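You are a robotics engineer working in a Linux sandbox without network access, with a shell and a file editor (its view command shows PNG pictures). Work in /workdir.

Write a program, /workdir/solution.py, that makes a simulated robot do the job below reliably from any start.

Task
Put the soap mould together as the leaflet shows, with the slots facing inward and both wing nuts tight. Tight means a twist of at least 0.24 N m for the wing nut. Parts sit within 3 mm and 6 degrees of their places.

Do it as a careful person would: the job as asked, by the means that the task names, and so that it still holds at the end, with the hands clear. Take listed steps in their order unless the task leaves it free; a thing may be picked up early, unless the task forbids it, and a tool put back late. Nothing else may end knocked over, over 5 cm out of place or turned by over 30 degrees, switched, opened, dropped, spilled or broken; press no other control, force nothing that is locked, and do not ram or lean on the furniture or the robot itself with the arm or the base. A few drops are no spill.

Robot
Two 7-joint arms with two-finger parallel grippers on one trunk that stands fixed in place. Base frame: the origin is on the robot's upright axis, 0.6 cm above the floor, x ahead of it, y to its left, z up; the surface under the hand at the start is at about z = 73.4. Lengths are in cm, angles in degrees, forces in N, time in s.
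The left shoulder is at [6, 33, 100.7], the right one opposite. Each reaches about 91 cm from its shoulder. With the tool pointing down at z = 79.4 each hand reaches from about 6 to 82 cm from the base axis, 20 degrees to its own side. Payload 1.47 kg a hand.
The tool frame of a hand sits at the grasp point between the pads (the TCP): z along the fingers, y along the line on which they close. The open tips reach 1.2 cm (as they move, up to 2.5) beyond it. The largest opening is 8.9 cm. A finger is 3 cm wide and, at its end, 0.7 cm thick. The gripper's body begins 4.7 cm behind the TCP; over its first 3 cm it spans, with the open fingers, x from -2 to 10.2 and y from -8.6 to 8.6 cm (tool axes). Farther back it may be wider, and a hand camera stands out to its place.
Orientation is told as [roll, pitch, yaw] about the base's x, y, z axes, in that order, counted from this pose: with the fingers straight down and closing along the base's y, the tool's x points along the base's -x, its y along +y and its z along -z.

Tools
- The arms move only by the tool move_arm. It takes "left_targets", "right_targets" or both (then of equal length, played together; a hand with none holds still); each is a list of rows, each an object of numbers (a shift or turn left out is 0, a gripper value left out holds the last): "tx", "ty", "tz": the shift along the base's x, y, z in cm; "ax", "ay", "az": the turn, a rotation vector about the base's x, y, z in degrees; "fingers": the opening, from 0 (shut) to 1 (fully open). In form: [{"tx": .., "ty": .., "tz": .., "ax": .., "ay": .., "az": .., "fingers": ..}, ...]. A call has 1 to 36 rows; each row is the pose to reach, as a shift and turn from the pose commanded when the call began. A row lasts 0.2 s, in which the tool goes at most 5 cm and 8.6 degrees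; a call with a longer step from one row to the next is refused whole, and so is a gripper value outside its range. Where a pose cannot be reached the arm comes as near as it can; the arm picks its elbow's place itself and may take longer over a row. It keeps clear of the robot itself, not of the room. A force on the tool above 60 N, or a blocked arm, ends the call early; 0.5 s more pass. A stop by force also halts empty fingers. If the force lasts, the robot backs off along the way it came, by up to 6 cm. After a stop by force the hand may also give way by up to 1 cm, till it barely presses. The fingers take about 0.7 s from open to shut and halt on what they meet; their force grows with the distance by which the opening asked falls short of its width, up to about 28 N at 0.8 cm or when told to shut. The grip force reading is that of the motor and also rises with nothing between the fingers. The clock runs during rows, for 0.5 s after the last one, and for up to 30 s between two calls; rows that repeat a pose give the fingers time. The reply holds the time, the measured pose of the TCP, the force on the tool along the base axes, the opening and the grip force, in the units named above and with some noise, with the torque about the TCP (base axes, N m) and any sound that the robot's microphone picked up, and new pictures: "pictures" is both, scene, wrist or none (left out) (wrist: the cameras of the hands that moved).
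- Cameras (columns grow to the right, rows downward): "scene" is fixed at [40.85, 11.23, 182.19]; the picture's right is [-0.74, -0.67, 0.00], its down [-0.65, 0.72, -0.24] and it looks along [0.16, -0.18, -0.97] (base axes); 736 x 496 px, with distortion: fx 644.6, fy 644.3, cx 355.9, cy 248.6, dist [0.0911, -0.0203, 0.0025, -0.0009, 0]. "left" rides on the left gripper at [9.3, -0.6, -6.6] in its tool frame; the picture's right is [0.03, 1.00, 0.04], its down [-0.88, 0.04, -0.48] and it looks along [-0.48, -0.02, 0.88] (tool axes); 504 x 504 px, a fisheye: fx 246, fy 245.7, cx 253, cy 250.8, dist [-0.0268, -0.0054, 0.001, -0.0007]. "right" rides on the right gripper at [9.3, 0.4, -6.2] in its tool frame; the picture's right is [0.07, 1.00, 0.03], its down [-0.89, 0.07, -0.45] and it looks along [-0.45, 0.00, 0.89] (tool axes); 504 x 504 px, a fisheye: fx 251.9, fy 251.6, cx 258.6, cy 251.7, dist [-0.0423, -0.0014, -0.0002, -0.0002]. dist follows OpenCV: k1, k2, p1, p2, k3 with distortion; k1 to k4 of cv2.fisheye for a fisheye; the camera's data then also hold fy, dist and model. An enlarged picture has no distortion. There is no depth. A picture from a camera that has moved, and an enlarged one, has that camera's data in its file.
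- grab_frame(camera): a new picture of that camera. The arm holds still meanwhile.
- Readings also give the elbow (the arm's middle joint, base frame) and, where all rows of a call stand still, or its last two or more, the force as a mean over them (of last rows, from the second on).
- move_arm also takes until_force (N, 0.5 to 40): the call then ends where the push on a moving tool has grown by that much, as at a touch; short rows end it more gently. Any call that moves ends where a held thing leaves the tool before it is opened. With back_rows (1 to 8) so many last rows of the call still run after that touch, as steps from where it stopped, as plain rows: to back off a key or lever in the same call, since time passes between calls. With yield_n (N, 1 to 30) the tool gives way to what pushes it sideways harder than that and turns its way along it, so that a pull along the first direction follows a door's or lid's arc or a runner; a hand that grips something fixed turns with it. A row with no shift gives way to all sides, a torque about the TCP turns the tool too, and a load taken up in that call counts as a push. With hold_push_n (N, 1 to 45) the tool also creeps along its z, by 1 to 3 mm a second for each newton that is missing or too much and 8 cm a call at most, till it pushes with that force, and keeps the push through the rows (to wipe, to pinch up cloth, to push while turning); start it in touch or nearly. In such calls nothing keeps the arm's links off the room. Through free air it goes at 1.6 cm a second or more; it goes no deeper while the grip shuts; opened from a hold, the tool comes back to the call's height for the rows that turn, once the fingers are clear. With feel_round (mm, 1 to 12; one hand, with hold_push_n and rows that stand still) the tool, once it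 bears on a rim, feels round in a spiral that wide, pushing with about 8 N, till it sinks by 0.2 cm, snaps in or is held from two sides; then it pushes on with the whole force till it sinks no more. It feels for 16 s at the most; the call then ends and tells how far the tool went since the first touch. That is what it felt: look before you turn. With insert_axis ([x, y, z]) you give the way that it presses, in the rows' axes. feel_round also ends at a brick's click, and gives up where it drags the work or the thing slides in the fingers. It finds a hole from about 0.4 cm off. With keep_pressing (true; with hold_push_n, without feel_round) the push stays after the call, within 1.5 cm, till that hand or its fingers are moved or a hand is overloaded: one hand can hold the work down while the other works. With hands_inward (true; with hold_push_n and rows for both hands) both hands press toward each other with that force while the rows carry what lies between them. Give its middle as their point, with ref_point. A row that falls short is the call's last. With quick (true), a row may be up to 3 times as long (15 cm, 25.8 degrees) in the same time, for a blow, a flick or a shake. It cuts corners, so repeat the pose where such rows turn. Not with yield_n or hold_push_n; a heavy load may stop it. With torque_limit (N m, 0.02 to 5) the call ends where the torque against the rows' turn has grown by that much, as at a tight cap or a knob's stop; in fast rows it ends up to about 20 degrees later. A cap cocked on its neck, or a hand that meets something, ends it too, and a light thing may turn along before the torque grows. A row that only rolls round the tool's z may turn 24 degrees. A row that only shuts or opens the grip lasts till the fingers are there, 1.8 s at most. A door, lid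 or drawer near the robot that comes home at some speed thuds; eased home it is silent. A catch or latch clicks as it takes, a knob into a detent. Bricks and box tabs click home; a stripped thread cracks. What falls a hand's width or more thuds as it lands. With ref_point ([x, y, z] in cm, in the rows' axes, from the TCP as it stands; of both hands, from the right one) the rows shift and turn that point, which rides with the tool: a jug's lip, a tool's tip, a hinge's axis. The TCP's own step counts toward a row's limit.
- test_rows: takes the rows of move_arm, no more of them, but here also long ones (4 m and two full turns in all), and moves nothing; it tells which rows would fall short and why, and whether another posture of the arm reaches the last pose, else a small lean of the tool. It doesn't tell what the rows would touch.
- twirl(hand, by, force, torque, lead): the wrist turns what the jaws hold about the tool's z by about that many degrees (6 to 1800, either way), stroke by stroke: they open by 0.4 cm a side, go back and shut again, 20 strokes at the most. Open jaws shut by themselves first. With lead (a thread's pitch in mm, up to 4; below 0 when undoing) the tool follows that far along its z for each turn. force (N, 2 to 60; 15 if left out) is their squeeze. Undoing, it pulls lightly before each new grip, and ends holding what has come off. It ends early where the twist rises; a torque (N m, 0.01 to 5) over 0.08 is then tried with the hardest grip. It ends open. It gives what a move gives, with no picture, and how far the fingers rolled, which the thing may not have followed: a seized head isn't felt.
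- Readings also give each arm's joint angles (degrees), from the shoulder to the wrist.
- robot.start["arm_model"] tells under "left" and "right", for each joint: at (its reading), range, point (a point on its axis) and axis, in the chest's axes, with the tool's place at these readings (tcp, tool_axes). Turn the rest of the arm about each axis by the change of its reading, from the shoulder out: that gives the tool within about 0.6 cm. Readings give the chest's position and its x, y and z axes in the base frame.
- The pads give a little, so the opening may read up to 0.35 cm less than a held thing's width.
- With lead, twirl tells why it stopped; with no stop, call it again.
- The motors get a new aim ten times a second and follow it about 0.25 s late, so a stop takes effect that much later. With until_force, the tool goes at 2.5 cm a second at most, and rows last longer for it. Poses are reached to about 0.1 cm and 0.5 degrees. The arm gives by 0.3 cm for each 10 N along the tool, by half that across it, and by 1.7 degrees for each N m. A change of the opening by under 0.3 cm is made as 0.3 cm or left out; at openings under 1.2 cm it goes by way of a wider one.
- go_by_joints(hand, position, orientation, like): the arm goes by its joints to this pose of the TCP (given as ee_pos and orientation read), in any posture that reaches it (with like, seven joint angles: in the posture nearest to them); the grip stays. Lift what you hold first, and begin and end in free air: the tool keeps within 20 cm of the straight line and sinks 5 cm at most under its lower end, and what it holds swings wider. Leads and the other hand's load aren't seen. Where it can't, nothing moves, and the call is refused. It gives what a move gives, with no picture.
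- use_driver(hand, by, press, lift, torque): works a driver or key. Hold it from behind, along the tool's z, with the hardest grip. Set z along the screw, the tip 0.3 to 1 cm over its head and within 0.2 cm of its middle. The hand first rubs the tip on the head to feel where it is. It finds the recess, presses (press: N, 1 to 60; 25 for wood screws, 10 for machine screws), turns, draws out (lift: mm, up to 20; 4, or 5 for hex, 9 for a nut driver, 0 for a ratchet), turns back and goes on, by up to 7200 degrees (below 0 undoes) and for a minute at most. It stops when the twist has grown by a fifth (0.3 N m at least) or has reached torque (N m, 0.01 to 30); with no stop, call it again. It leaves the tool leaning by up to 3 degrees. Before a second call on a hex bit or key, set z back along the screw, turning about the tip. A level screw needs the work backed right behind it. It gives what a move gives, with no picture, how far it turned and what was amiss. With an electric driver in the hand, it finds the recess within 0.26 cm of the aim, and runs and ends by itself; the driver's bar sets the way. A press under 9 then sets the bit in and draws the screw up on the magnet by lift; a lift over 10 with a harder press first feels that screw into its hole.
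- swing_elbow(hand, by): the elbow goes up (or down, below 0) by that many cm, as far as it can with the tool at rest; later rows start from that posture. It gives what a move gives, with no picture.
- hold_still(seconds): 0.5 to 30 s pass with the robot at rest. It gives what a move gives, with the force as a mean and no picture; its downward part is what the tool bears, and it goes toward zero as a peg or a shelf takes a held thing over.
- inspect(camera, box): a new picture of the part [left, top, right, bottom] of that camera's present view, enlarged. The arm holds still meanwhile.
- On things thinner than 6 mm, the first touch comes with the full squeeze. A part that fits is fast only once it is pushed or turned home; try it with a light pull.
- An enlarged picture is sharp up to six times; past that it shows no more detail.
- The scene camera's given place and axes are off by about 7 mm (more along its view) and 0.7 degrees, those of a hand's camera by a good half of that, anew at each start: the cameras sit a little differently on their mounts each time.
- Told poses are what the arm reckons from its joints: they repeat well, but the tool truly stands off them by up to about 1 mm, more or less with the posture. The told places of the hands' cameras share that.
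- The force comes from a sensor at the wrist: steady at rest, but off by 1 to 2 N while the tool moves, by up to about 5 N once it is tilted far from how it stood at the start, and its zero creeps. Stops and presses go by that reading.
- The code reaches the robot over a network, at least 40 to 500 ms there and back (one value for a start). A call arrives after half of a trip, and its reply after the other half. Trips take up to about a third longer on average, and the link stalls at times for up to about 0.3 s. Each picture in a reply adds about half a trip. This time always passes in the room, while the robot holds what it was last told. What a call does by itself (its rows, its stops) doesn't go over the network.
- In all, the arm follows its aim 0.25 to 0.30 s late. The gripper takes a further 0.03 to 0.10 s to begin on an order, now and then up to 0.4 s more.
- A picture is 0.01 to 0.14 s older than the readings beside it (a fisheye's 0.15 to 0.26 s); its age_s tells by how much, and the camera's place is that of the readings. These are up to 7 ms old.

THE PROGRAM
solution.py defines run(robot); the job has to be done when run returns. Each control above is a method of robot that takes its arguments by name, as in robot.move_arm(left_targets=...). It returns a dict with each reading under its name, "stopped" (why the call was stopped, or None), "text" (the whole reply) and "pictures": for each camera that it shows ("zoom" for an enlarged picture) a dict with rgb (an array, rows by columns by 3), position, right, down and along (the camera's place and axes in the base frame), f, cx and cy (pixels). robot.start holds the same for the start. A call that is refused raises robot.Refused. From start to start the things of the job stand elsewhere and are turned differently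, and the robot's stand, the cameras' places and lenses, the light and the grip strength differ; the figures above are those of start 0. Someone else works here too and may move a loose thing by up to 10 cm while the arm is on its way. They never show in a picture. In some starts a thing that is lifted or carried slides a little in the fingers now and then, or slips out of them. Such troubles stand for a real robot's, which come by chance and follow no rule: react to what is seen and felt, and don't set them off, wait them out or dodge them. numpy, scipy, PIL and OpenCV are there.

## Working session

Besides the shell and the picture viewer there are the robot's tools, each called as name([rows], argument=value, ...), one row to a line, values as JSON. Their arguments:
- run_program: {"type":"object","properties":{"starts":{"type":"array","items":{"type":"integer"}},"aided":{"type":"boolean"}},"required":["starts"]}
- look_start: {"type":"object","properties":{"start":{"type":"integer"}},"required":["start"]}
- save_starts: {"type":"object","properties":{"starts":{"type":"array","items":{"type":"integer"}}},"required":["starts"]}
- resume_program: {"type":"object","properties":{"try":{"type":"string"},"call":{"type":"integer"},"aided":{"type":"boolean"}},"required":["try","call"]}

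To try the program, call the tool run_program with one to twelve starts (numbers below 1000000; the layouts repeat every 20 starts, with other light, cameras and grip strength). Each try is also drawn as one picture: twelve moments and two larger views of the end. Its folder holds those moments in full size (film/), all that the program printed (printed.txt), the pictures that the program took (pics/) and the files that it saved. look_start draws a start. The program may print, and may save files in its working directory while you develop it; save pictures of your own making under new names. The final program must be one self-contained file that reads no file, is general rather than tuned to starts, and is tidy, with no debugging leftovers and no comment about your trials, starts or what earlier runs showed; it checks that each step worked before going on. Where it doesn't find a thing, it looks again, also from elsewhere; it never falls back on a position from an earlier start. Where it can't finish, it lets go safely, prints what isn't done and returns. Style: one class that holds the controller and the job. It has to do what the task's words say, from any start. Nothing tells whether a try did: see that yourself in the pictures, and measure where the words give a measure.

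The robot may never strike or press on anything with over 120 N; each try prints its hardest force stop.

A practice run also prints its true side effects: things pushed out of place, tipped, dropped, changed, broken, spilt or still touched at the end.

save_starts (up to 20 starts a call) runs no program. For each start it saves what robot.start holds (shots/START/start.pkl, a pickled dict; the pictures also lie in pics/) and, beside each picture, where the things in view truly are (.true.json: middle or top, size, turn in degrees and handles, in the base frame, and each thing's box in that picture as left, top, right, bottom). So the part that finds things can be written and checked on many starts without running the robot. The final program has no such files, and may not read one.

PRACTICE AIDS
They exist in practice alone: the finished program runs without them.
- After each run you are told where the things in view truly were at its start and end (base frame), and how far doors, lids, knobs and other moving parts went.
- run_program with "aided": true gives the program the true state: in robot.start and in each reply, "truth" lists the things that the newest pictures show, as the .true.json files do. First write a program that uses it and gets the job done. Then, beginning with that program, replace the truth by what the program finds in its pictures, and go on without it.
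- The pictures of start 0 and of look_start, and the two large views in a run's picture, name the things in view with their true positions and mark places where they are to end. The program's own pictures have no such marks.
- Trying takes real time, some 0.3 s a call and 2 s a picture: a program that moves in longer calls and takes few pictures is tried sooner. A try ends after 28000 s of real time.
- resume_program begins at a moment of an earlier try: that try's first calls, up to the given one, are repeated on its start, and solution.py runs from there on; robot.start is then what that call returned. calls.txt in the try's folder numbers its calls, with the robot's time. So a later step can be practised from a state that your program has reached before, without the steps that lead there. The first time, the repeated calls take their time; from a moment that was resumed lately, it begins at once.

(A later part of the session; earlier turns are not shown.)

```bash
cd /workdir && cat src/d_arm.py src/e_motion.py
```

```text
# ---------------------------------------------------------------- the arm

FULL_OPENING, PAD_HALF = 8.87, 1.5
UPPER_ARM, FOREARM, FOREARM_DIP, WRIST_OFFSET, HAND_LENGTH, LINK_RADIUS = 29.8, 35.1, 12.75, 7.6, 24.7, 6.0
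STRETCH, ROLL_RANGE = 64.2, 166.0


def tip_of(opening):
    """How far the fingertips reach beyond the TCP."""
    return np.sqrt(5.5 ** 2 - (opening / 2 - 0.9) ** 2) - 3.0


def gripper(tool, opening):
    """The two fingers, the palm and the cuff with the camera."""
    finger = pose((0, opening / 2, tip_of(opening)))
    return [make_thing("finger", tool @ finger), make_thing("finger", tool @ pose(rotation=turn(Z, 180)) @ finger),
            make_thing("palm", tool), make_thing("cuff", tool)]


def pointing(position, yaw, lean=np.zeros(3)):
    """A tool pose: fingers down, turned about the vertical, then leaned by a level rotation vector."""
    return pose(position, turn(lean) @ turn(Z, yaw) @ DOWN)


def yaw_and_lean(tool):
    lean = swing(-Z, tool[:3, 2])
    return heading(-turn(-lean) @ tool[:3, 0]), lean


def posture(shoulder, tool):
    """About how the arm stands, elbow up, for a tool pose."""
    fingers = tool[:3, 2]
    wrist = flange = tool[:3, 3] - HAND_LENGTH * fingers
    for _ in range(4):
        reach = wrist - shoulder
        stretch, side = norm(reach), unit(np.array([-reach[1], reach[0], 0]))
        bend = np.degrees(np.arccos(min(1, (FOREARM ** 2 + stretch ** 2 - UPPER_ARM ** 2) / (2 * FOREARM * stretch))))
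        forearm = turn(side, bend + FOREARM_DIP) @ reach / stretch
        offset = unit(forearm - (forearm @ fingers) * fingers)
        wrist = flange - WRIST_OFFSET * offset
    elbow = wrist - FOREARM * turn(side, -FOREARM_DIP) @ forearm
    return Record(stretch=norm(wrist - shoulder), links=np.linspace(wrist, elbow, 6), flex=angle(forearm, fingers),
                  roll=heading(offset @ tool[:3, :3]), outward=np.array([side[1], -side[0], 0]))


def in_reach(stand):
    return 22 < stand.stretch < STRETCH + 0.1 and 12 < stand.flex < 150 and abs(stand.roll) < ROLL_RANGE


def drawn_in(shoulder, tool):
    """The tool pose, brought toward the shoulder as far as it is out of reach."""
    for _ in range(4):
        stand = posture(shoulder, tool)
        if stand.stretch <= STRETCH:
            break
        tool = shifted(tool, -1.1 * (stand.stretch - STRETCH) * stand.outward)
    return tool


def line(start, end, step=4.0, swivel=7.0):
    """Poses along the straight way to a pose, without the first."""
    distance, degrees = gap(start, end)
    count = int(max(distance / step, degrees / swivel)) + 1
    return [between(start, end, k / count) for k in range(1, count + 1)]


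def arc(start, end, laps, bow):
    """Poses along a way that bows out by a vector and turns the short way round, or by so many laps more."""
    (yaw, lean), (last_yaw, last_lean) = yaw_and_lean(start), yaw_and_lean(end)
    sweep, shift = wrapped(last_yaw - yaw) + 360 * laps, end[:3, 3] - start[:3, 3]
    count = int(max((norm(shift) + 4 * norm(bow)) / 4.0, np.hypot(sweep, norm(last_lean - lean)) / 6.5)) + 1
    shares = np.cumsum(np.r_[0.3, 0.7, np.ones(count - 1), 0.7, 0.3]) / (count + 1)
    return [pointing(start[:3, 3] + s * shift + 4 * s * (1 - s) * bow, yaw + s * sweep, lean + s * (last_lean - lean))
            for s in shares]


def rows_for(start, tools):
    """The rows of move_arm for as many of these poses as fit into one call."""
    steps = np.array([np.r_[tool[:3, 3] - start[:3, 3], rotvec(tool[:3, :3] @ start[:3, :3].T)] for tool in tools[:36]])
    jumps = np.flatnonzero(norm(np.diff(steps[:, 3:], axis=0)) > 30)
    return [dict(zip(("tx", "ty", "tz", "ax", "ay", "az"), step))
            for step in steps[:jumps[0] + 1 if len(jumps) else None].tolist()]


# ---------------------------------------------------------------- grasps and seats

# Ways to hold each part: the axis that the fingers close along, the width there,
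# the points to hold (the best first), and how far below such a point the pads reach.
HOLDS = {
    "board": [(Y, 1.2, [(x, 0, 4.7) for x in (0, -2.5, 2.5, -4.5, 4.5)], 1.2)],
    "end board": [(X, 1.0, [(0, y, 4.35) for y in (0, -2.15, 2.15)], 0.7)],
    "divider": [(X, 0.3, [(0, 0, 6.0)], 0.7)],
    "yoke": [(X, 2.2, [(0, y, 1.9) for y in (0, -1, 1)], 0.5)],
    "wing nut": [(X, 3.74, [(0, 0, 1.7)], 0.8)],
}
# Each part's seats in the base's axes, in the leaflet's order, and the height over them at which it enters.
SEATS = {
    "board": [pose((0, s * GROOVE_Y, GROOVE_FLOOR), turn(Z, 90 + 90 * s)) for s in (-1, 1)],
    "end board": [pose((x, 0, BASE_TOP)) for x in both(END_X)],
    "divider": [pose((x, 0, BASE_TOP)) for x in (0, *both(DIVIDER_X))],
    "yoke": [pose((x, 0, BOARD_TOP - YOKE_FEET)) for x in both(STUD_X)],
    "wing nut": [pose((x, 0, BOARD_TOP - YOKE_FEET + YOKE_HEIGHT)) for x in both(STUD_X)],
}
PLATES = ("end board", "divider")
ENTRY = {"board": 0.8, "end board": 5.1, "divider": 5.1, "yoke": 2.7, "wing nut": 1.3}
DEEP_ENOUGH = {"board": 0.3, "end board": 0.8, "divider": 0.8, "yoke": 0.5, "wing nut": 0.85}
SPINS = {"board": (0,), "end board": (0, 180), "divider": (0, 180), "yoke": (0, 180), "wing nut": range(0, 360, 30)}

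# The ways in which a loose part can rest on the table, with the turn after which it looks the same.
RESTS = {
    "board": [(np.eye(3), 180)],
    "end board": [(np.eye(3), 180)],
    "divider": [(np.eye(3), 180)],
    "yoke": [(np.eye(3), 180)],
    "wing nut": [(turn(X, 90), 360), (np.eye(3), 180)],
}


def grasps(part, table, twists=(0,)):
    """Tool poses that take the part where it lies. A twisted one turns the part as the fingers close."""
    for axis, width, points, bite in HOLDS[part.kind]:
        if abs(part.frame[2, :3] @ axis) > 0.6:
            continue
        for (rank, point), twist, side, lean in product(enumerate(points), twists, (1, -1), range(-60, 61, 10)):
            anchor = outward(part, point)
            spin = pose(anchor, turn(Z, twist)) @ pose(-anchor)
            closing = side * spin[:3, :3] @ part.frame[:3, :3] @ axis
            up = unit(Z - closing[2] * closing)
            fingers = turn(closing, lean) @ -up
            across = np.cross(closing, fingers)
            edge = across if across @ up >= 0 else -across
            below, slope = min(bite, anchor[2] - table - 0.22), max(np.tan(np.radians(abs(lean))), 1e-6)
            chord = min(below / slope, 2 * PAD_HALF * np.hypot(1, slope) - below * slope) - below * slope
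            tip = anchor - below * up - chord / 2 * unit(edge - (edge @ up) * up) + PAD_HALF * edge
            tool = pose(tip - tip_of(width * part.scale) * fingers, np.c_[across, closing, fingers])
            yield Record(tool=tool, grip=inverse(tool) @ spin @ part.frame, width=width * part.scale, axis=side * axis,
                         opening=min(FULL_OPENING, width + 1.6 + 0.1 * abs(twist)), point=np.array(point),
                         cost=0.15 * ((rank + 1) // 2) + (lean / 35) ** 2 + abs(twist) / 25)


def pinched(part, grasp, tool):
    """A part's pose in the tool's axes once the pads have squared and centred it."""
    grip = inverse(tool) @ part.frame
    point = carry(grip, grasp.point * part.scale)
    rotation = turn(swing(grip[:3, :3] @ grasp.axis, Y)) @ grip[:3, :3]
    return pose(point * [1, 0, 1] - rotation @ grasp.point * part.scale, rotation)


def strain(stand):
    """A cost for postures near the ends of the arm's range."""
    return (max(0, stand.stretch - 56) / 8) ** 2 + (max(0, abs(stand.roll) - 130) / 30) ** 2 + (max(0, 35 - stand.flex) / 15) ** 2


# ---------------------------------------------------------------- the job

TABLE_GUESS, SURVEY_HEIGHT = 73.4, 34.0
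HOVER, CARRY_HEIGHT = 4.0, 12.0
SURE = 0.42

# How far things may be off, as shifts along and turns about three axes.
UNPLACED = (1, 1, 0.7, 1, 1, 3)
RESTING = (1, 1, 0.08, 0.5, 0.5, 8)
STEADY = (0.3, 0.3, 0.05, 0.15, 0.15, 1)
SLOTTED = (0.08, 0.08, 0.03, 0.7, 0.7, 0.7)
GRIPPED = (0.05, 0.08, 0.04, 0.4, 0.4, 0.4)
SLID = (0.5, 0.08, 0.5, 0.5, 8, 0.5)
TWISTS = (0, -15, 15, -30, 30, -45, 45)
PARKED_JOINTS = [-33, -33, 0, 129, 0, 84, 0]
SURVEY_SPOTS = ((42, 42), (72, 42), (72, 14), (42, 14))

# A nut is turned by the flats of its wings, with the fingertips so high over its foot. Twists are in N m.
FORK_HEIGHT, FORK_OPENING, CLEAR_OF_WINGS, PITCH = 1.42, 1.0, 4.8, 0.1
SEATED_TWIST, FINAL_TWIST = 0.08, 0.35

# A step that went wrong but can be tried again.
Mishap = InterruptedError


def expect(condition, trouble):
    if not condition:
        raise Mishap(trouble)


class MouldJob:
    """Drives the two arms and builds the mould."""

    def __init__(self, robot):
        self.robot, self.reading = robot, robot.start
        self.left, self.right = self.arms = [self.describe_arm("left", 1), self.describe_arm("right", -1)]
        self.table, self.scale = TABLE_GUESS, 1.0
        self.things, self.screens, self.survey = [], [], []
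        self.base = None

    # ------------------------------------------------------------ moving

    def describe_arm(self, name, side):
        arm = Record(name=name, side=side, mount=np.zeros(6), load=None, grip=None, width=0, parked=False, trust=3)
        picture = self.reading["pictures"][name]
        arm.shoulder = np.add(self.reading["chest position"], self.reading["arm_model"][name]["point"][0])
        arm.aim, arm.lens = self.tool(arm), make_lens(picture)
        arm.camera = inverse(arm.aim) @ camera_pose(picture)
        return arm

    def read(self, arm, name):
        return np.array(self.reading[f"{arm.name}_{name}"], float)

    def opening(self, arm):
        return float(self.read(arm, "opening"))

    def tool(self, arm):
        """The measured pose of an arm's TCP."""
        rotation = Rotation.from_euler("xyz", self.read(arm, "orientation"), degrees=True).as_matrix()
        return pose(self.read(arm, "ee_pos"), rotation @ DOWN)

    def note(self, reply):
        self.reading = {**self.reading, **reply}
        for arm in self.arms:
            if arm.load:
                arm.load.frame = self.tool(arm) @ arm.grip
        return reply

    def play(self, arm, tools, opening=None, **options):
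        """Moves through the poses and tells whether the arm got to the last one.

        Rows count from the commanded pose, which is tracked in arm.aim and kept true by the readings.
        """
        arm.parked = False
        while tools:
            rows = rows_for(arm.aim, tools)
            if opening is not None:
                rows[0]["fingers"] = float(np.clip(opening / FULL_OPENING, 0, 1))
            reply = self.note(self.robot.move_arm(**{f"{arm.name}_targets": rows}, **options))
            aim, tools = tools[len(rows) - 1], tools[len(rows):]
            distance, degrees = gap(aim, self.tool(arm))
            arrived = not reply["stopped"] and distance < 0.8 and degrees < 3
            arm.aim, arm.trust = (aim, arm.trust) if arrived else (self.tool(arm), 1)
            if arm.load and self.opening(arm) < 0.4 * arm.width:
                arm.load = None
                raise Mishap("it slipped out of the fingers")
            if not arrived:
                return False
        if norm(self.read(arm, "force")) < 5:
            arm.trust = min(arm.trust + 1, 8)
            arm.aim = between(arm.aim, self.tool(arm), 1 / arm.trust)
        return True

    def slide(self, arm, end, step=2.0, opening=None, **options):
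        """Moves along a straight line, and waits for the arm to settle."""
        return self.play(arm, line(arm.aim, end, step) + [end], opening, **options)

    def roll(self, arm, degrees, step=22.5, **options):
        """Turns the tool about its own z, clockwise as seen from the wrist."""
        turns = np.linspace(0, degrees, int(np.ceil(abs(degrees) / step)) + 1)[1:]
        return self.play(arm, [arm.aim @ pose(rotation=turn(Z, each)) for each in turns], **options)

    def settle(self, arm):
        """Waits till the arm stands still, and returns the pose of its TCP."""
        for _ in range(4):
            before = self.tool(arm)
            self.note(self.robot.hold_still(seconds=0.5))
            distance, degrees = gap(before, self.tool(arm))
            if distance < 0.03 and degrees < 0.16:
                break
        return self.tool(arm)

    def set_fingers(self, arm, opening):
        self.play(arm, [arm.aim], opening)
        return self.opening(arm)

    def obstacles(self, *left_out):
        return without(self.things + self.screens, *left_out)

    def movers(self, tool, opening, load):
        return gripper(tool, opening) + ([moved(load, tool @ load.frame)] if load else [])

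    def blocked(self, arm, tool, opening, obstacles, margin, load=None):
        """Whether the arm at this pose, or a thing in its hand given in the tool's axes, would touch anything."""
        links = posture(arm.shoulder, tool).links
        if links[:, 2].min() < self.table + LINK_RADIUS + 1 or any(reaches(o, links, LINK_RADIUS + 1) for o in obstacles):
            return True
        for mover, extra in zip(self.movers(tool, opening, load), (0, 0, 0.4, 0.8, 0)):
            if corners([mover])[:, 2].min() < self.table + min(margin, 0.3) + extra - 0.1:
                return True
            if any(touches(mover, other, margin + extra) for other in obstacles):
                return True
        return False

    def route(self, arm, start, end, opening, obstacles, load=None):
        """Poses of a free way between two tool poses, or None: one list up and over all the parts, and one down."""
        home = unit((arm.shoulder - end[:3, 3]) * [1, 0, 0])
        lowest = max(tool[2, 3] + max(0, self.table + CARRY_HEIGHT - corners(self.movers(tool, opening, load))[:, 2].min())
                     for tool in (start, end))
        for rise, bow, laps in product((0, 2, 5, 9, 14, 20), (0, 8, 18), (0, 1, -1)):
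            level = lowest + rise
            first, last = (drawn_in(arm.shoulder, shifted(tool, (level - tool[2, 3]) * Z)) for tool in (start, end))
            over = [drawn_in(arm.shoulder, tool) for tool in arc(first, last, laps, bow * home)]
            stands = [posture(arm.shoulder, tool) for tool in [first] + over]
            rolls = np.array([stand.roll for stand in stands])
            if (np.abs(np.diff(rolls)).max() > 30 or np.abs(rolls).max() > max(ROLL_RANGE, abs(rolls[0]) + 1)
                    or not all(22 < stand.stretch and 12 < stand.flex < 150 for stand in stands)):
                continue
            probes = [(tool, 1.8) for tool in over[2:-3]]
            probes += [(tool, 0.4) for tool in line(start, first, 1.5)[1:] + line(end, last, 1.5)[:-1]]
            order = np.argsort(np.arange(len(probes)) * 0.618 % 1)
            if not any(self.blocked(arm, probes[k][0], opening, obstacles, probes[k][1], load) for k in order):
                return line(start, first, 3.0) + over, line(last, end, 0.5)
        return None

    def held(self, arm):
        """What the arm holds, in the tool's axes."""
        return moved(arm.load, arm.grip) if arm.load else None

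    def go(self, arm, end, opening=None):
        """Goes to a pose by a free way and tells whether it got there."""
        other = self.right if arm is self.left else self.left
        if not other.parked:
            self.park(other)
        return self.travel(arm, end, opening)

    def travel(self, arm, end, opening=None):
        widest = max(self.opening(arm), opening or 0)
        way = self.route(arm, arm.aim, end, widest, self.obstacles(arm.load), self.held(arm))
        if way is None:
            return False
        over, down = way
        arrived = self.play(arm, over + over[-1:], opening)
        self.raise_elbow(arm)
        return arrived and (gap(over[-1], end)[0] < 0.01 or self.play(arm, down, until_force=8))

    def raise_elbow(self, arm):
        if abs(self.read(arm, "joint angles")[2]) > 12:
            try:
                self.note(self.robot.swing_elbow(hand=arm.name, by=30))
            except self.robot.Refused:
                pass

    def parking(self, arm):
        spot = (32, 50 * arm.side, self.table + SURVEY_HEIGHT)
        return pointing(spot, heading(spot - arm.shoulder) + 180)

    def park(self, arm):
        arm.parked = self.travel(arm, self.parking(arm))

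    def unfold(self, arm):
        """Parks the arm with its elbow straight up, the posture that all planning counts on."""
        end = self.parking(arm)
        self.slide(arm, shifted(arm.aim, (end[2, 3] + 2 - arm.aim[2, 3]) * Z), opening=FULL_OPENING)
        for _ in range(2):
            try:
                self.note(self.robot.go_by_joints(hand=arm.name, position=end[:3, 3].tolist(), like=PARKED_JOINTS,
                                                  orientation=[0, 0, float(yaw_and_lean(end)[0])]))
                arm.aim, arm.trust, arm.parked = self.tool(arm), 1, True
                return
            except self.robot.Refused:
                self.park(arm)

    # ------------------------------------------------------------ looking

    def look(self, arm, *patches):
        """Views from where the arm stands: one enlarged on each set of points, or the whole picture for None."""
        tool = self.settle(arm)
        blinds = gripper(tool, self.opening(arm))[:3]
        stance, views = make_stance(tool @ arm.camera, arm.mount, blinds), []
        for points in patches:
            if points is None:
                picture = self.note(self.robot.grab_frame(camera=arm.name))["pictures"][arm.name]
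            else:
                box = box_round(arm.lens, eye_of(stance), points)
                picture = self.note(self.robot.inspect(camera=arm.name, box=box))["pictures"]["zoom"]
            stance.told = camera_pose(picture)
            views.append(make_view(picture, stance))
        return views

    def overlook(self, arm, spot, height, roll, tilt=0.0):
        """A tool pose so high over the table, with the camera facing a spot; roll 0 has the camera outermost."""
        spot = np.r_[spot[:2], self.table]
        yaw = heading(spot - arm.shoulder) + 180 + roll
        ahead = turn(Z, yaw) @ X
        tool = pointing((0, 0, height), yaw, tilt * np.cross(ahead, Z))
        eye = carry(tool, arm.camera[:3, 3])
        return drawn_in(arm.shoulder, shifted(tool, spot - eye * [1, 1, 0] - ahead * eye[2] * np.tan(np.radians(max(0, 10 + tilt)))))

    def square(self, spot, half):
        return np.array([(spot[0] + dx, spot[1] + dy, self.table) for dx, dy in product(both(half), repeat=2)])

    def look_over_table(self, arm):
        for x, y in SURVEY_SPOTS:
            spot = (x, y * arm.side)
            if self.go(arm, self.overlook(arm, spot, SURVEY_HEIGHT - 2, 0, -20)):
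                self.survey.append(Record(spot=spot, arm=arm, views=self.look(arm, None, self.square(spot, 18))))
```

```bash
cd /workdir && cat src/f_find.py
```

```text
    # ------------------------------------------------------------ finding things

    def standing(self, kind, place=(0, 0, 0), scale=None):
        """A thing at a place, given at nominal size, over the point x = y = 0 of the table."""
        scale = scale or self.scale
        return make_thing(kind, pose(np.multiply(place, scale) + self.table * Z), scale)

    def lying(self, kind, rotation):
        """A thing that rests, turned like this, on that point of the table."""
        points = shape_of(kind).corners @ rotation.T
        thing = self.standing(kind, -np.r_[(points.min(0) + points.max(0))[:2] / 2, points[:, 2].min()])
        return moved(thing, thing.frame @ pose(rotation=rotation))

    def score(self, views, things, spread, doubt, frame=None, rescale=False):
        """Fits things that move as one, and tells from 0 to 1 how well the views bear them out."""
        support = fit(views, [group(things, spread, frame)], self.obstacles(), doubt, rescale=rescale)
        return support * solidity(views, things, self.obstacles()) ** 3

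    def sightings(self, views, things, spot, half, sweep, count=4, rescale=False):
        """Likely places of things that stand together, best first; the last view that shows enough is searched."""
        area = self.square(spot, 0.5 * (half + things[0].shape.radius))
        wide = [view for view in views if shows(view.lens, project(view.lens, eye_of(view.stance), area)).all()]
        found = []
        for _, frame in search((views[:1] + wide)[-1], things, spot, (half, half), sweep, count):
            copies = [moved(thing, frame @ thing.frame) for thing in things]
            score = self.score(views, copies, UNPLACED if rescale else RESTING, 0.3, rescale=rescale)
            found.append(Record(things=copies, score=score))
        return sorted(found, key=lambda each: -each.score)

    def has_room(self, things):
        """Whether things could be where they are: over the table and not inside anything else."""
        return (cv2.pointPolygonTest(self.table_edge, middle(things[0])[:2].tolist(), False) > 0
                and not any(touches(thing, other, -0.25) or reaches(other, outward(thing, filling_of(thing.kind)), -0.2)
                            for thing in things for other in self.obstacles()))

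    def chart_table(self):
        self.chart = chart_of([station.views[0] for station in self.survey], self.table)
        self.table_edge = biggest_patch(self.chart, self.chart.bare).astype(np.float32)
        self.screens = [leaflet_on(self.chart, self.table)]

    def find_base(self):
        found = []
        for station in sorted(self.survey, key=lambda each: norm(np.subtract(each.spot, (40, 0)))):
            for scale in (0.94, 1.0):
                base = self.standing("base", scale=scale)
                found += self.sightings(station.views[:1], [base], station.spot, 22, 180, 3, rescale=True)
            best = max(found, key=lambda each: each.score)
            if best.score > 0.62:
                break
        if not found or best.score < SURE:
            raise RuntimeError("the base is not in sight")
        self.base = best.things[0]
        self.things = [self.base]

    def calibrate(self):
        """Corrects both cameras' mounts, the things' size and the table's height by views all round the base."""
        views, points = [], corners([self.base])
        along = inward(self.base, points)[:, 0]
        halves = [np.vstack([points[side * along > 0], middle(self.base)]) for side in (-1, 1)]
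        for arm in (self.right, self.left):
            own = [station.views[0] for station in self.survey if station.arm is arm]
            for height, roll, tilt in ((32, -125, 12), (17, -45, -12), (30, 40, -25), (17, 125, 8), (17, 0, 5)):
                if self.go(arm, self.overlook(arm, middle(self.base), height, roll, tilt)):
                    own += self.look(arm, *halves)
                    fit(own, [group([self.base], UNPLACED)], self.screens, 0.6, [arm.mount], rescale=True)
            self.sight_fingers(arm)
            views += own
        if fit(views, [group([self.base], UNPLACED)], self.screens, 0.3, rescale=True) < SURE:
            raise RuntimeError("the views of the base do not agree")
        self.table, self.scale = self.base.frame[2, 3], self.base.scale

    def sight_fingers(self, arm):
        """Corrects the camera's place along the fingers, which views of the table hardly tell."""
        self.go(arm, self.overlook(arm, middle(self.base), 17, 0, -20), 4)
        tool = self.tool(arm)
        tips = [make_thing("fingertip", finger.frame) for finger in gripper(tool, self.opening(arm))[:2]]
        views = self.look(arm, corners(tips))
        views[0].stance.blinds = []
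        offset = group(tips, (0.02, 0.1, 0.4, 0.01, 0.01, 0.01), tool)
        if fit(views, [offset], [], 0.25) > 0.25:
            arm.mount[:3] -= offset.step[2] * arm.camera[2, :3]

    def find_all(self, things, count, sweep, zoomed):
        """Adds so many of a thing, or of a rack with its parts, as the survey shows them."""
        found = [each for station in self.survey
                 for each in self.sightings(station.views[:1 + zoomed], things, station.spot, 18, sweep)]
        for each in sorted(found, key=lambda each: -each.score):
            if count and each.score > SURE and self.has_room(each.things):
                for rider in each.things[1:]:
                    rider.carrier, rider.home = each.things[0], inverse(each.things[0].frame) @ rider.frame
                self.things += each.things
                count -= 1
        return count == 0

    def take_stock(self):
        """Finds the base, the leaflet, the racks with their parts, the yokes and the nuts."""
        for arm in self.arms:
            self.unfold(arm)
        for arm in self.arms:
            self.look_over_table(arm)
        self.chart_table()
        self.find_base()
        self.calibrate()
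        self.chart_table()
        boards = [self.standing("board", (0, y, 0.8)) for y in both(2.8)]
        plates = ([self.standing("end board", (x, 0, 0.6)) for x in both(8)]
                  + [self.standing("divider", (x, 0, 0.6)) for x in (-4, 0, 4)])
        self.find_all([self.standing("board rack")] + boards, 1, 180, False)
        for board in self.parts("board"):
            face_slots([view for station in self.survey for view in station.views], board, self.obstacles())
        self.find_all([self.standing("plate rack")] + plates, 1, 180, False)
        self.find_all([self.standing("yoke")], 2, 180, True)
        self.find_all([self.lying("wing nut", turn(X, 90))], 2, 360, True)

    def parts(self, kind):
        return [thing for thing in self.things if thing.kind == kind]

    def family(self, carrier):
        """A rack or the base, with the parts that it carries."""
        return [carrier] + [thing for thing in self.things if thing.carrier is carrier]

    def near(self, thing, point, radius):
        """The part of a thing's outline that lies within a radius of a point."""
        points = outward(thing, thing.shape.skin)
        return np.vstack([points[norm(points - point) < radius], point])

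    def level(self, things):
        """Sets the first thing's model flat on the table and the others at their homes, undoing a close look's bias."""
        first = things[0]
        axes, centre = np.r_[first.frame[:3, :3].T, -first.frame[:3, :3].T], middle(first)
        first.frame = pose(centre, turn(swing(axes[axes[:, 2].argmax()], Z))) @ pose(-centre) @ first.frame
        first.frame = shifted(first.frame, (self.table - corners([first])[:, 2].min()) * Z)
        for rider in things[1:]:
            rider.frame = first.frame @ rider.home

    def recognise(self, views, things, spot, half):
        """Moves things that rest together to where the views show them, round a spot; tells whether they do."""
        known, first = self.things, things[0]
        self.things = without(known, *things)
        self.level(things)
        stayed = [moved(thing, thing.frame) for thing in things]
        found = [Record(things=stayed, score=self.score(views, stayed, STEADY if things[1:] else RESTING, 0.4) + 0.03)]
        if first.kind in RESTS:
            for rotation, sweep in RESTS[first.kind]:
                found += self.sightings(views, [self.lying(first.kind, rotation)], spot, half, sweep, 3)
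        else:
            back = pose(rotation=turn(Z, -90)) @ pose((*-first.frame[:2, 3], 0))
            found += self.sightings(views, [moved(thing, back @ thing.frame) for thing in things], spot, half, 180, 2)
        found.sort(key=lambda each: -each.score)
        best = next((each for each in found if each.score > SURE and (each.things is stayed or self.has_room(each.things))), None)
        self.things = known
        for thing, copy in zip(things, best.things if best else []):
            thing.frame = copy.frame
        return best is not None

    def find_again(self, thing):
        """Looks for a thing that is not where it was: first round there, then all over the table."""
        things = self.family(thing.carrier or thing)
        was = middle(things[0])[:2]
        spots = sorted(((x, y * side) for x, y in SURVEY_SPOTS for side in (-1, 1)), key=lambda spot: norm(spot - was))
        for spot, roll in [(was, 0), (was, 70)] + [(spot, 0) for spot in spots]:
            arm = min(self.arms, key=lambda arm: (arm.load is None, norm(arm.shoulder[:2] - spot)))
            if self.go(arm, self.overlook(arm, spot, 28, roll, -15)):
                if self.recognise(self.look(arm, None, self.square(spot, 17)), things, spot, 17):
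                    return
        raise RuntimeError(f"the {thing.kind} is not in sight")

    def confirm(self, arm, part, point):
        """Looks at a resting part from close by and corrects its pose; tells whether it is there."""
        views, things = self.look(arm, None, self.near(part, point, 7)), self.family(part.carrier or part)
        if not self.recognise(views, things, middle(things[0]), 11):
            return False
        if part.kind == "board":
            face_slots(views, part, self.obstacles())
        return part.carrier is None or self.score(views, [part], SLOTTED, 0.1) > SURE
```

```bash
cd /workdir && cat src/g_work.py src/z_run.py
```

```text
    # ------------------------------------------------------------ planning

    def seat_of(self, kind, seat):
        """Where a seat is now; a plate's or a yoke's seat follows the boards as they stand in their grooves."""
        frame = SEATS[kind][seat].copy()
        frame[:3, 3] *= self.scale
        boards = [thing for thing in self.family(self.base) if thing.kind == "board"]
        if kind in PLATES and len(boards) == 2:
            a, b = (inward(self.base, outward(board, (0, 0, BOARD_HEIGHT))) * self.scale
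                    for board in sorted(boards, key=lambda board: board.seat))
            frame = pose(frame[:3, 3] + (a + b) / 2 * [1, 1, 0], turn(Z, heading(b - a) - 90))
        return self.base.frame @ frame

    def seat_goals(self, kind):
        taken = [thing.seat for thing in self.family(self.base) if thing.kind == kind]
        lean, sweep = (8, 180) if kind == "wing nut" else (50, 0)
        return [Record(frame=self.seat_of(kind, seat) @ pose(rotation=turn(Z, spin)), seat=seat, spin=spin, cost=0,
                       hover=ENTRY[kind] + 1.3, leeway=3.2 if kind in PLATES else 0, lean=lean, sweep=sweep)
                for seat in range(len(SEATS[kind])) if seat not in taken for spin in SPINS[kind]]

    def free_spots(self, part, room, count):
        """Points of the bare table within easy reach, with so much room round them."""
        bare = cv2.morphologyEx(self.chart.bare, cv2.MORPH_CLOSE, np.ones((9, 9)))
        clear = cv2.distanceTransform(bare, cv2.DIST_L2, 3) * CHART_CELL
        grid = np.stack(np.meshgrid(self.chart.xs, self.chart.ys, [self.table], indexing="ij"), -1)[::4, ::4, 0]
        spots, clear = grid[clear[::4, ::4] > room], clear[::4, ::4][clear[::4, ::4] > room]
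        for thing in without(self.things, part):
            clear = np.minimum(clear, norm(spots[:, None, :2] - outward(thing, thing.shape.skin[::7])[:, :2]).min(1))
        reach = np.min([np.abs(norm(spots[:, :2] - arm.shoulder[:2]) - 50) / 10
                        + max(0, norm(goal.frame[:2, 3] - arm.shoulder[:2]) - 62) / 2
                        for arm in self.arms for goal in self.seat_goals(part.kind)], axis=0)
        costs = reach + norm(spots - middle(part)) / 40 - np.minimum(clear, 14) / 4
        chosen = []
        for k in np.argsort(costs):
            if clear[k] > room and len(chosen) < count and all(norm(spots[k] - spot) > 8 for spot in chosen):
                chosen.append(spots[k])
        return chosen

    def table_goals(self, part):
        """Goals on the bare table for a part that is to stand there; a nut rights itself from a small tilt."""
        tilts = (0, -10, 10, -20, 20, -90, 90) if part.kind == "wing nut" else (0,)
        goals, rests = [], [(turn(X, tilt), min((tilt / 14) ** 2, 5)) for tilt in tilts]
        for (rank, spot), (rotation, cost) in product(enumerate(self.free_spots(part, part.shape.radius + 3, 4)), rests):
            points = part.shape.corners * part.scale @ rotation.T
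            rest = pose((0, 0, -points[:, 2].min()), rotation)
            goals += [Record(frame=pose(spot, turn(Z, yaw)) @ rest, seat=None, cost=cost + 0.2 * rank, hover=HOVER, leeway=0.3, lean=63, sweep=0)
                      for yaw in range(0, 360, 30)]
        return goals

    def reachable(self, arm, *tools):
        """The strain of these tool poses, or None if one is out of reach."""
        stands = [posture(arm.shoulder, tool) for tool in tools]
        return max(map(strain, stands)) if all(map(in_reach, stands)) else None

    def shortfall(self, arm, tool, grasp, goal, obstacles):
        """How far over its goal a part has to be let go for the hand to stay clear, or None if too far."""
        for short in np.arange(0, goal.leeway + 0.1, 0.3):
            if not self.blocked(arm, shifted(tool, short * Z), grasp.width + 0.7, obstacles, 0.08):
                return short
        return None

    def plan(self, part, goals, twists=(0,)):
        """The cheapest arm, grasp and goal with which the part can be taken and put down, or None."""
        obstacles, options = self.obstacles(part), []
        frames = np.array([goal.frame for goal in goals]).reshape(-1, 4, 4)
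        for grasp, arm in product(grasps(part, self.table, twists), self.arms):
            cost = self.reachable(arm, grasp.tool, shifted(grasp.tool, HOVER * Z))
            if cost is not None:
                take = Record(arm=arm, grasp=grasp, free=None)
                tools = frames @ inverse(grasp.grip)
                leans = np.degrees(np.arccos(np.clip(-tools[:, 2, 2], -1, 1)))
                turned = np.abs(wrapped(heading(tools[:, :3, 1]) - heading(grasp.tool[:3, 1])))
                costs = cost + grasp.cost + (leans / 35) ** 2 + turned / 500 + 0.1 * (arm.side * middle(part)[1] < 0)
                options += [(costs[k] + goal.cost, take, goal, tools[k]) for k, goal in enumerate(goals) if leans[k] < goal.lean]
        plans = []
        for cost, take, goal, tool in sorted(options, key=lambda option: option[0]):
            if len(plans) > 5 or any(plan.cost < cost - 0.3 for plan in plans):
                break
            arm, grasp = take.arm, take.grasp
            if take.free is None:
                take.free = not any(self.blocked(arm, shifted(grasp.tool, rise * Z), grasp.opening, obstacles, margin)
                                    for rise, margin in ((0, 0.2), (HOVER, 0.5)))
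            rolled = [tool @ pose(rotation=turn(Z, each)) for each in range(0, goal.sweep + 1, 20)]
            extra = self.reachable(arm, shifted(tool, goal.hover * Z), *rolled) if take.free else None
            short = None if extra is None else self.shortfall(arm, tool, grasp, goal, obstacles)
            if short is not None:
                plans.append(Record(arm=arm, grasp=grasp, goal=goal, tool=tool, cost=cost + extra + 0.4 * short))
        for plan in sorted(plans, key=lambda plan: plan.cost):
            start, end = shifted(plan.grasp.tool, HOVER * Z), shifted(plan.tool, plan.goal.hover * Z)
            if self.route(plan.arm, start, end, plan.grasp.width, obstacles, moved(part, plan.grasp.grip)):
                return plan
        return None

    # ------------------------------------------------------------ taking and putting down

    def pick(self, part, plan):
        """Takes the part and lifts it."""
        arm, grasp, planned = plan.arm, plan.grasp, part.frame
        expect(self.go(arm, shifted(grasp.tool, HOVER * Z), grasp.opening), "the hand did not get to it")
        expect(self.confirm(arm, part, outward(part, grasp.point)), "it is not where it was")
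        distance, degrees = gap(planned, part.frame)
        expect(distance < 0.8 and degrees < 10, "it has moved")
        tool = part.frame @ inverse(planned) @ grasp.tool
        self.slide(arm, shifted(tool, (HOVER - 1) * Z))
        width = self.set_fingers(arm, 0) if self.slide(arm, tool, 0.4, until_force=6) else 0
        if max(0.4 * grasp.width, grasp.width - 0.45) < width < grasp.width + 0.25:
            arm.load, arm.grip, arm.width = part, pinched(part, grasp, self.tool(arm)), grasp.width
            part.carrier = part.seat = None
        else:
            self.set_fingers(arm, grasp.opening)
        self.slide(arm, shifted(tool, HOVER * Z), 0.5)
        expect(arm.load, "the fingers missed it")

    def see_load(self, arm, views):
        """Corrects the pose of the part in the hand; tells whether it is there."""
        part, tool, guesses = arm.load, self.tool(arm), []
        for spread, doubt in ((GRIPPED, 0.1), (SLID, 0.25), (SLID, 0.7)):
            part.frame = tool @ arm.grip
            score = self.score(views, [part], spread, doubt, tool @ pose((0, 0, 1.5)))
            if not guesses or parallax(views[0], part, tool @ arm.grip) > 0.2:
                guesses.append((score - 0.05 * bool(guesses), part.frame))
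        score, part.frame = max(guesses, key=lambda guess: guess[0])
        if score > SURE - 0.05:
            arm.grip = inverse(tool) @ part.frame
        return score > SURE - 0.05

    def see_mould(self, views, closely):
        """Corrects the pose of the base and, if closely, those of its boards; tells whether it is there."""
        family = self.family(self.base)
        seen = self.recognise(views, family, middle(self.base), 11)
        if seen and closely:
            boards = [group([thing], SLOTTED, thing.frame) for thing in family if thing.kind == "board"]
            fit(views, boards, self.obstacles(), 0.08)
        return seen

    def load_views(self, arm):
        """Views of the part in the hand and of what lies under it."""
        part, tip = arm.load, carry(self.tool(arm), (0, 0, 2))
        points = self.near(part, tip, 9)
        foot = points[points[:, 2] < points[:, 2].min() + 0.5]
        return self.look(arm, None, points, np.vstack([foot + offset for offset in product((-1, 1), (-1, 1), (0, -2))]))

    def seated_tool(self, arm, goal):
        """The tool's pose when the part in the hand is on its seat."""
        return self.seat_of(arm.load.kind, goal.seat) @ pose(rotation=turn(Z, goal.spin)) @ inverse(arm.grip)

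    def line_up(self, arm, goal):
        """Brings the part in the hand right over its seat, by sight."""
        part = arm.load
        for _ in range(6):
            hover = shifted(self.seated_tool(arm, goal), goal.hover * self.base.frame[:3, 2])
            distance, degrees = gap(hover, self.tool(arm))
            self.slide(arm, hover) if distance < 1.2 and degrees < 4 else self.go(arm, hover)
            views = self.load_views(arm)
            expect(self.see_load(arm, views), "it sits badly in the fingers")
            if not self.see_mould(views, part.kind in PLATES):
                self.find_again(self.base)
                continue
            foot = part.shape.box[::2]
            off = inward(moved(part, self.seated_tool(arm, goal) @ arm.grip), outward(part, foot)) - foot
            if np.abs(off[:, :2]).max() < 0.25:
                return
        raise Mishap("it does not line up with its seat")

    def height_over(self, arm, tool):
        return (self.tool(arm)[:3, 3] - tool[:3, 3]) @ self.base.frame[:3, 2]

    def lower(self, arm, tool, entry, short, force=5):
        """Lowers the hand to so far short of a tool pose, or till something bears it; slowly at the entry and the end."""
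        heights = [self.height_over(arm, tool)]
        while heights[-1] > short:
            gently = abs(heights[-1] - entry - 0.1) < 0.55 or heights[-1] < short + 0.7
            heights.append(max(short, heights[-1] - (0.1 if gently else 0.35)))
        self.play(arm, [shifted(tool, height * self.base.frame[:3, 2]) for height in heights + [short]], until_force=force)
        return self.height_over(arm, tool)

    def let_go(self, arm, play=0.7):
        part, arm.load = arm.load, None
        self.set_fingers(arm, arm.width + play)
        self.slide(arm, shifted(arm.aim, HOVER * Z), 1.0)
        return part

    def insert(self, plan):
        """Carries the part in the hand to its seat and lowers it in."""
        arm, goal, part = plan.arm, plan.goal, plan.arm.load
        entry = ENTRY[part.kind] * self.scale
        for attempt in range(5):
            self.line_up(arm, goal)
            tool = self.seated_tool(arm, goal)
            short = self.shortfall(arm, tool, plan.grasp, goal, self.obstacles(part)) or -0.1
            enough = max(short, 0) + DEEP_ENOUGH[part.kind]
            height = self.lower(arm, tool, entry, short)
            if height > entry - 0.25 and attempt:
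                self.play(arm, [arm.aim] * 3, hold_push_n=5, feel_round=5)
                arm.aim, height = self.tool(arm), self.height_over(arm, tool)
                tool = shifted(arm.aim, -height * Z)
            if enough < height < entry - 0.25:
                height = self.lower(arm, tool, entry, short, 10)
            if height < enough:
                part.carrier, part.seat = self.base, goal.seat
                part.home = inverse(self.base.frame) @ self.seated_tool(arm, goal) @ arm.grip
                return
            self.slide(arm, shifted(tool, goal.hover * Z), 1.0)
        raise Mishap("it does not go into its seat")

    def put_down(self, plan):
        """Stands the part in the hand on the table."""
        arm = plan.arm
        tool = plan.goal.frame @ inverse(arm.grip)
        expect(self.go(arm, shifted(tool, HOVER * Z)), "there is no way to put it down")
        self.lower(arm, tool, 0, 0)
        part = self.let_go(arm, 1.7)
        part.frame = shifted(footprint(part.frame), self.table * Z)

    def check_seat(self, arm, part):
        """Looks whether a part that was let go sits where it belongs."""
        views = self.look(arm, None, self.near(part, carry(self.tool(arm), (0, 0, 6)), 9))
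        self.see_mould(views, False)
        copy = moved(part, part.frame)
        self.things = without(self.things, part)
        score = self.score(views, [copy], (0.1, 0.1, 0.3, 2, 2, 2), 0.15)
        self.things.append(part)
        return score, parallax(views[0], copy, part.frame), inward(part, copy.frame[:3, 3])

    # ------------------------------------------------------------ the nuts

    def wrist(self, arm):
        return self.read(arm, "joint angles")[6]

    def twist(self, arm):
        """The torque with which the work resists a clockwise roll."""
        return -self.read(arm, "torque") @ self.tool(arm)[:3, 2]

    def fork(self, arm, nut, back):
        """Opens the fingers, rolls back and sets them loosely either side of the nut's wings."""
        self.set_fingers(arm, CLEAR_OF_WINGS)
        self.roll(arm, -back)
        tool = pose(carry(nut.frame, (0, 0, FORK_HEIGHT * self.scale + tip_of(FORK_OPENING))), arm.aim[:3, :3])
        if gap(tool, arm.aim)[0] > 0.12:
            self.slide(arm, tool)
        expect(self.set_fingers(arm, FORK_OPENING) < FORK_OPENING + 0.6, "the fingers missed its wings")

    def run_down(self, arm, nut):
        """Starts the nut in the hand on its thread and spins it down till it bears on the yoke."""
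        self.roll(arm, min(179, 150 - self.wrist(arm)), hold_push_n=3, torque_limit=0.15)
        arm.load = None
        self.set_fingers(arm, CLEAR_OF_WINGS)
        arm.aim, arm.trust = self.settle(arm), 1
        lowest = (self.base.frame @ nut.home)[2, 3]
        for stroke in range(24):
            self.fork(arm, nut, 179.9 if stroke else 90)
            start = self.wrist(arm)
            self.roll(arm, min(179.9, 100 - start), torque_limit=SEATED_TWIST)
            sunk = min(PITCH * (self.wrist(arm) - start) / 360, max(0, nut.frame[2, 3] - lowest))
            nut.frame = nudged(nut.frame, np.array([0, 0, -sunk, 0, 0, start - self.wrist(arm)]))
            if "torque" in (self.reading["stopped"] or ""):
                return
        raise Mishap("it does not run down its thread")

    def tighten(self, arm, nut):
        """Grips the wings and turns in small steps, pressing the mould onto the table, till the twist is reached."""
        self.fork(arm, nut, 179.9 if self.wrist(arm) > 40 else 10)
        self.settle(arm)
        zero, twist = self.twist(arm), 0
        self.set_fingers(arm, 0)
        start = self.wrist(arm)
        while twist < FINAL_TWIST and self.wrist(arm) < start + 110:
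            step = pose(rotation=turn(Z, np.clip((FINAL_TWIST - twist) / 0.016, 1.5, 6)))
            self.play(arm, [arm.aim @ step] + [arm.aim @ step @ step] * 3, hold_push_n=8, torque_limit=0.5)
            twist = self.twist(arm) - zero
            log('twist', round(twist, 3), self.wrist(arm), self.opening(arm), self.read(arm, 'force'), self.tool(arm)[2, 3] - nut.frame[2, 3])
        nut.home = pose(nut.home[:3, 3], turn(Z, heading(self.tool(arm)[:3, 0] @ self.base.frame[:3, :3])))
        self.set_fingers(arm, 2)
        arm.aim, arm.trust = self.tool(arm), 1
        self.slide(arm, shifted(arm.aim, HOVER * Z), 1.0)
        expect(twist >= FINAL_TWIST, "it does not come tight")

    # ------------------------------------------------------------ the whole job

    def choose(self, kind):
        """A loose part and a plan for it: onto a seat, or else to a place on the table from which that can be done."""
        loose = sorted((part for part in self.parts(kind) if part.seat is None), key=lambda part: middle(part)[0])
        for direct, part in product((True, False), loose):
            plan = self.plan(part, self.seat_goals(kind)) if direct else self.plan(part, self.table_goals(part), TWISTS)
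            if plan:
                return part, plan
        raise RuntimeError(f"no {kind} can be taken")

    def place(self, kind):
        """Gets one more part of this kind onto a seat."""
        for _ in range(8):
            part, plan = self.choose(kind)
            try:
                self.pick(part, plan)
                if plan.goal.seat is None:
                    self.put_down(plan)
                    continue
                self.insert(plan)
                if kind == "wing nut":
                    self.run_down(plan.arm, part)
                    self.tighten(plan.arm, part)
                else:
                    self.let_go(plan.arm)
                self.level(self.family(self.base))
                self.check_seat(plan.arm, part)
                return
            except Mishap as mishap:
                print(f"{kind}: {mishap}")
                if plan.arm.load or part.seat is not None:
                    break
                self.find_again(part)
        raise RuntimeError(f"a {kind} could not be fitted")

    def run(self):
        self.take_stock()
        for kind in SEATS:
            while self.seat_goals(kind):
                self.place(kind)
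        for arm in self.arms:
            if not arm.parked:
                self.park(arm)
def run(robot):
    MouldJob(robot).run()
```

```bash
cd /workdir && cat dev.py build.sh lg.sh sv.py
```

```text
# ======== development hooks
import pickle,time,traceback,functools
np.set_printoptions(precision=2,suppress=True,linewidth=200)
LOG=open('log.txt','w');DUMP=dict(views=[],events=[]);LEVEL=[0]
def log(*a): print('  '*LEVEL[0],*a,file=LOG,flush=True)
def eul(F): return Rotation.from_matrix(F[:3,:3]).as_euler('xyz',degrees=True)
def brief(x):
    if isinstance(x,np.ndarray): return f"<{x[:3,3]}{eul(x).round(1)}>" if x.shape==(4,4) else (str(x) if x.size<8 else '..')
    if isinstance(x,(float,np.floating)): return f"{x:.3g}"
    if isinstance(x,Record):
        d=x.__dict__
        if 'shoulder' in d: return x.name
        if 'kind' in d: return x.kind+brief(x.frame)
        if 'tones' in d: return f"v{x.n}"
        if 'grasp' in d and 'goal' in d: return f"plan({x.arm.name} pt{x.grasp.point} at{brief(x.grasp.tool@pose(rotation=DOWN))} to{brief(x.tool@pose(rotation=DOWN))} seat {x.goal.seat} cost {x.cost:.2f})"
        return '_'
    if isinstance(x,(list,tuple)): return '['+' '.join(map(brief,x[:4]))+(' ..' if len(x)>4 else '')+']'
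    return str(x)
_mv=make_view
def make_view(picture,stance):
    v=_mv(picture,stance); v.n=len(DUMP['views'])
    DUMP['views'].append(dict(lens=v.lens.__dict__,told=camera_pose(picture),sid=len(DUMP['views']) if not hasattr(stance,'sid') else stance.sid,blinds=[(b.kind,b.frame) for b in stance.blinds],png=cv2.imencode('.jpg',np.asarray(picture['rgb'])[...,::-1],[cv2.IMWRITE_JPEG_QUALITY,97,cv2.IMWRITE_JPEG_SAMPLING_FACTOR,cv2.IMWRITE_JPEG_SAMPLING_FACTOR_444])[1],hand='left' if stance.mount is JOB.left.mount else 'right'))
    stance.sid=DUMP['views'][-1]['sid']; return v
def snap(): return [(t.kind,t.frame.copy(),t.scale,t.seat) for t in JOB.things]
def save_state(job):
    d={k:v for k,v in job.__dict__.items() if k not in('robot','survey')}
    d['reading']={k:v for k,v in d['reading'].items() if k not in('pictures','truth')}
    pickle.dump(d,open(f'state_{CALLS[0]}.pkl','wb'))
def trace(name,after=None,args=True):
    f=getattr(MouldJob,name,None)
    if f is None: return
    def g(self,*a,**k):
        if args: log(f"{name}({', '.join(map(brief,a))}) t={self.reading['t']:.0f} call={CALLS[0]} cpu={time.process_time():.0f}")
        n=len(DUMP['views']);before=snap();LEVEL[0]+=1
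        try: r=f(self,*a,**k)
        except Mishap as e:
            log('MISHAP',e); raise
        finally:
            LEVEL[0]-=1
            DUMP['events'].append(dict(name=name,views=(n,len(DUMP['views'])),before=before,after=snap(),mounts={x.name:x.mount.copy() for x in self.arms},table=self.table))
        if r is not None or after or not args: log(f"{name} -> {brief(r)}",after(self,r,*a) if after else '')
        if LEVEL[0]==0: save_state(self)
        return r
    setattr(MouldJob,name,g)
CALLS=[0];LASTFIT=[0]
_fit=fit
def fit(views,groups,*a,**k):
    r=_fit(views,groups,*a,**k);LASTFIT[0]=(f'{r:.2f}',groups[0].step);return r
_note=MouldJob.note
def note(self,reply):
    CALLS[0]+=1
    extra=[l for l in reply.get('text','').split('\n') if l and not l.startswith(('t:','left_','right_','chest','picture','Picture')) and '.png' not in l and 'joints allow' not in l and l!='taken' and 'of its own' not in l and not l.endswith('can: row 1')]
    if reply.get('stopped') or extra: log('!',CALLS[0],reply.get('stopped'),' | '.join(extra)[:300])
    return _note(self,reply)
MouldJob.note=note
_score=MouldJob.score
def score(self,views,things,spread,doubt,*a,**k):
    F=things[0].frame;r=_score(self,views,things,spread,doubt,*a,**k)
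    if doubt!=0.3: d=inverse(F)@things[0].frame;log('score',brief(views),things[0].kind,len(things),f'{r:.2f} sup {things[0].support:.2f} n {things[0].seen} moved',d[:3,3],rotvec(d[:3,:3]))
    return r
MouldJob.score=score
_play=MouldJob.play
def play(self,arm,tools,*a,**k):
    r=_play(self,arm,tools,*a,**k)
    if not r: log('play short',brief(tools[-1]@pose(rotation=DOWN)),'at',brief(self.tool(arm)@pose(rotation=DOWN)),self.read(arm,'force'),self.read(arm,'joint angles'))
    return r
MouldJob.play=play
trace('calibrate',lambda j,r:f"table {j.table:.2f} scale {j.scale:.4f} {j.left.mount} {j.right.mount} {brief(j.base)}")
trace('take_stock',lambda j,r:'\n'.join(brief(t) for t in j.obstacles()))
for n in ('place','pick','insert','put_down','line_up','confirm','run_down','tighten','recognise','recover','check_seat','find_again'): trace(n)
trace('sight_fingers',lambda j,r,arm:f'{arm.mount} base z {j.base.frame[2,3]:.2f} step {LASTFIT[0]}');trace('plan',args=False);trace('set_fingers',args=False)
trace('lower',lambda j,r,arm,tool,entry,short:f"entry {entry:.2f} short {short:.2f} F {j.read(arm,'force')} off {carry(inverse(tool),j.tool(arm)[:3,3])[:2]} {rotvec(tool[:3,:3].T@j.tool(arm)[:3,:3])}",False)
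def run(robot):
    global JOB
    if 'RESUME' in globals():
        JOB=MouldJob.__new__(MouldJob); JOB.__dict__.update(pickle.load(open(f'/workdir/runs/{RESUME[0]}/state_{RESUME[1]}.pkl','rb')))
        JOB.robot=robot; JOB.survey=[]; JOB.reading={**JOB.reading,**robot.start}; CALLS[0]=RESUME[1]; MouldJob.take_stock=lambda j:None
    else: JOB=MouldJob(robot)
    try:
        if 'EXPERIMENT' in globals(): EXPERIMENT(JOB)
        else: JOB.run()
    except Exception:
        log(traceback.format_exc()); print(traceback.format_exc()[-120:])
    finally:
        DUMP['final']=snap(); pickle.dump(DUMP,open('dump.pkl','wb'))
#!/bin/bash
# build.sh [extra files]: dev build;  build.sh final: the clean program
cd /workdir
if [ "$1" = final ]; then cat src/[a-z]_*.py > solution.py; else cat src/[a-z]_*.py dev.py "$@" > solution.py; fi
python3 -m py_compile solution.py && date
#!/bin/bash
# lg.sh run [from] [to]: condensed log
f=$(ls -d /workdir/runs/$1* | head -1)/log.txt
sed -E 's/(pick|insert|put_down|run_down|tighten)\(.*\) t=/\1 t=/; s/ +/ /g; s/\[ /[/g; s/ \]/]/g; s/; the commanded pose.*//; s/the force on the tool changed by as much as was asked/FORCE/; s/([ [-])0\./\1./g; s/ cpu=[0-9]*//' $f | grep -vE '^ ?(confirm\(|line_up\(|recognise\(|check_seat\(|confirm -> True|recognise -> True)' | grep -n '' | sed -n "${2:-1},${3:-\$}p" | cut -c1-${4:-170}
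# sv.py run cols scale [-raw|-before] view numbers...
exec(open('/workdir/lib.py').read())
D=dump(sys.argv[1]);ims=[];mode='after'
for a in sys.argv[4:]:
    if a.startswith('-'): mode=a[1:];continue
    n=int(a);v=views_of(D,[n])[0]
    im=v.bgr.copy() if mode=='raw' else overlay(v,things_of(event_of(D,n)[mode]))
    cv2.putText(im,a,(3,14),0,.5,(0,255,255),1);ims.append(im)
mont(ims,'/workdir/v/a.png',int(sys.argv[2]),float(sys.argv[3]))
```

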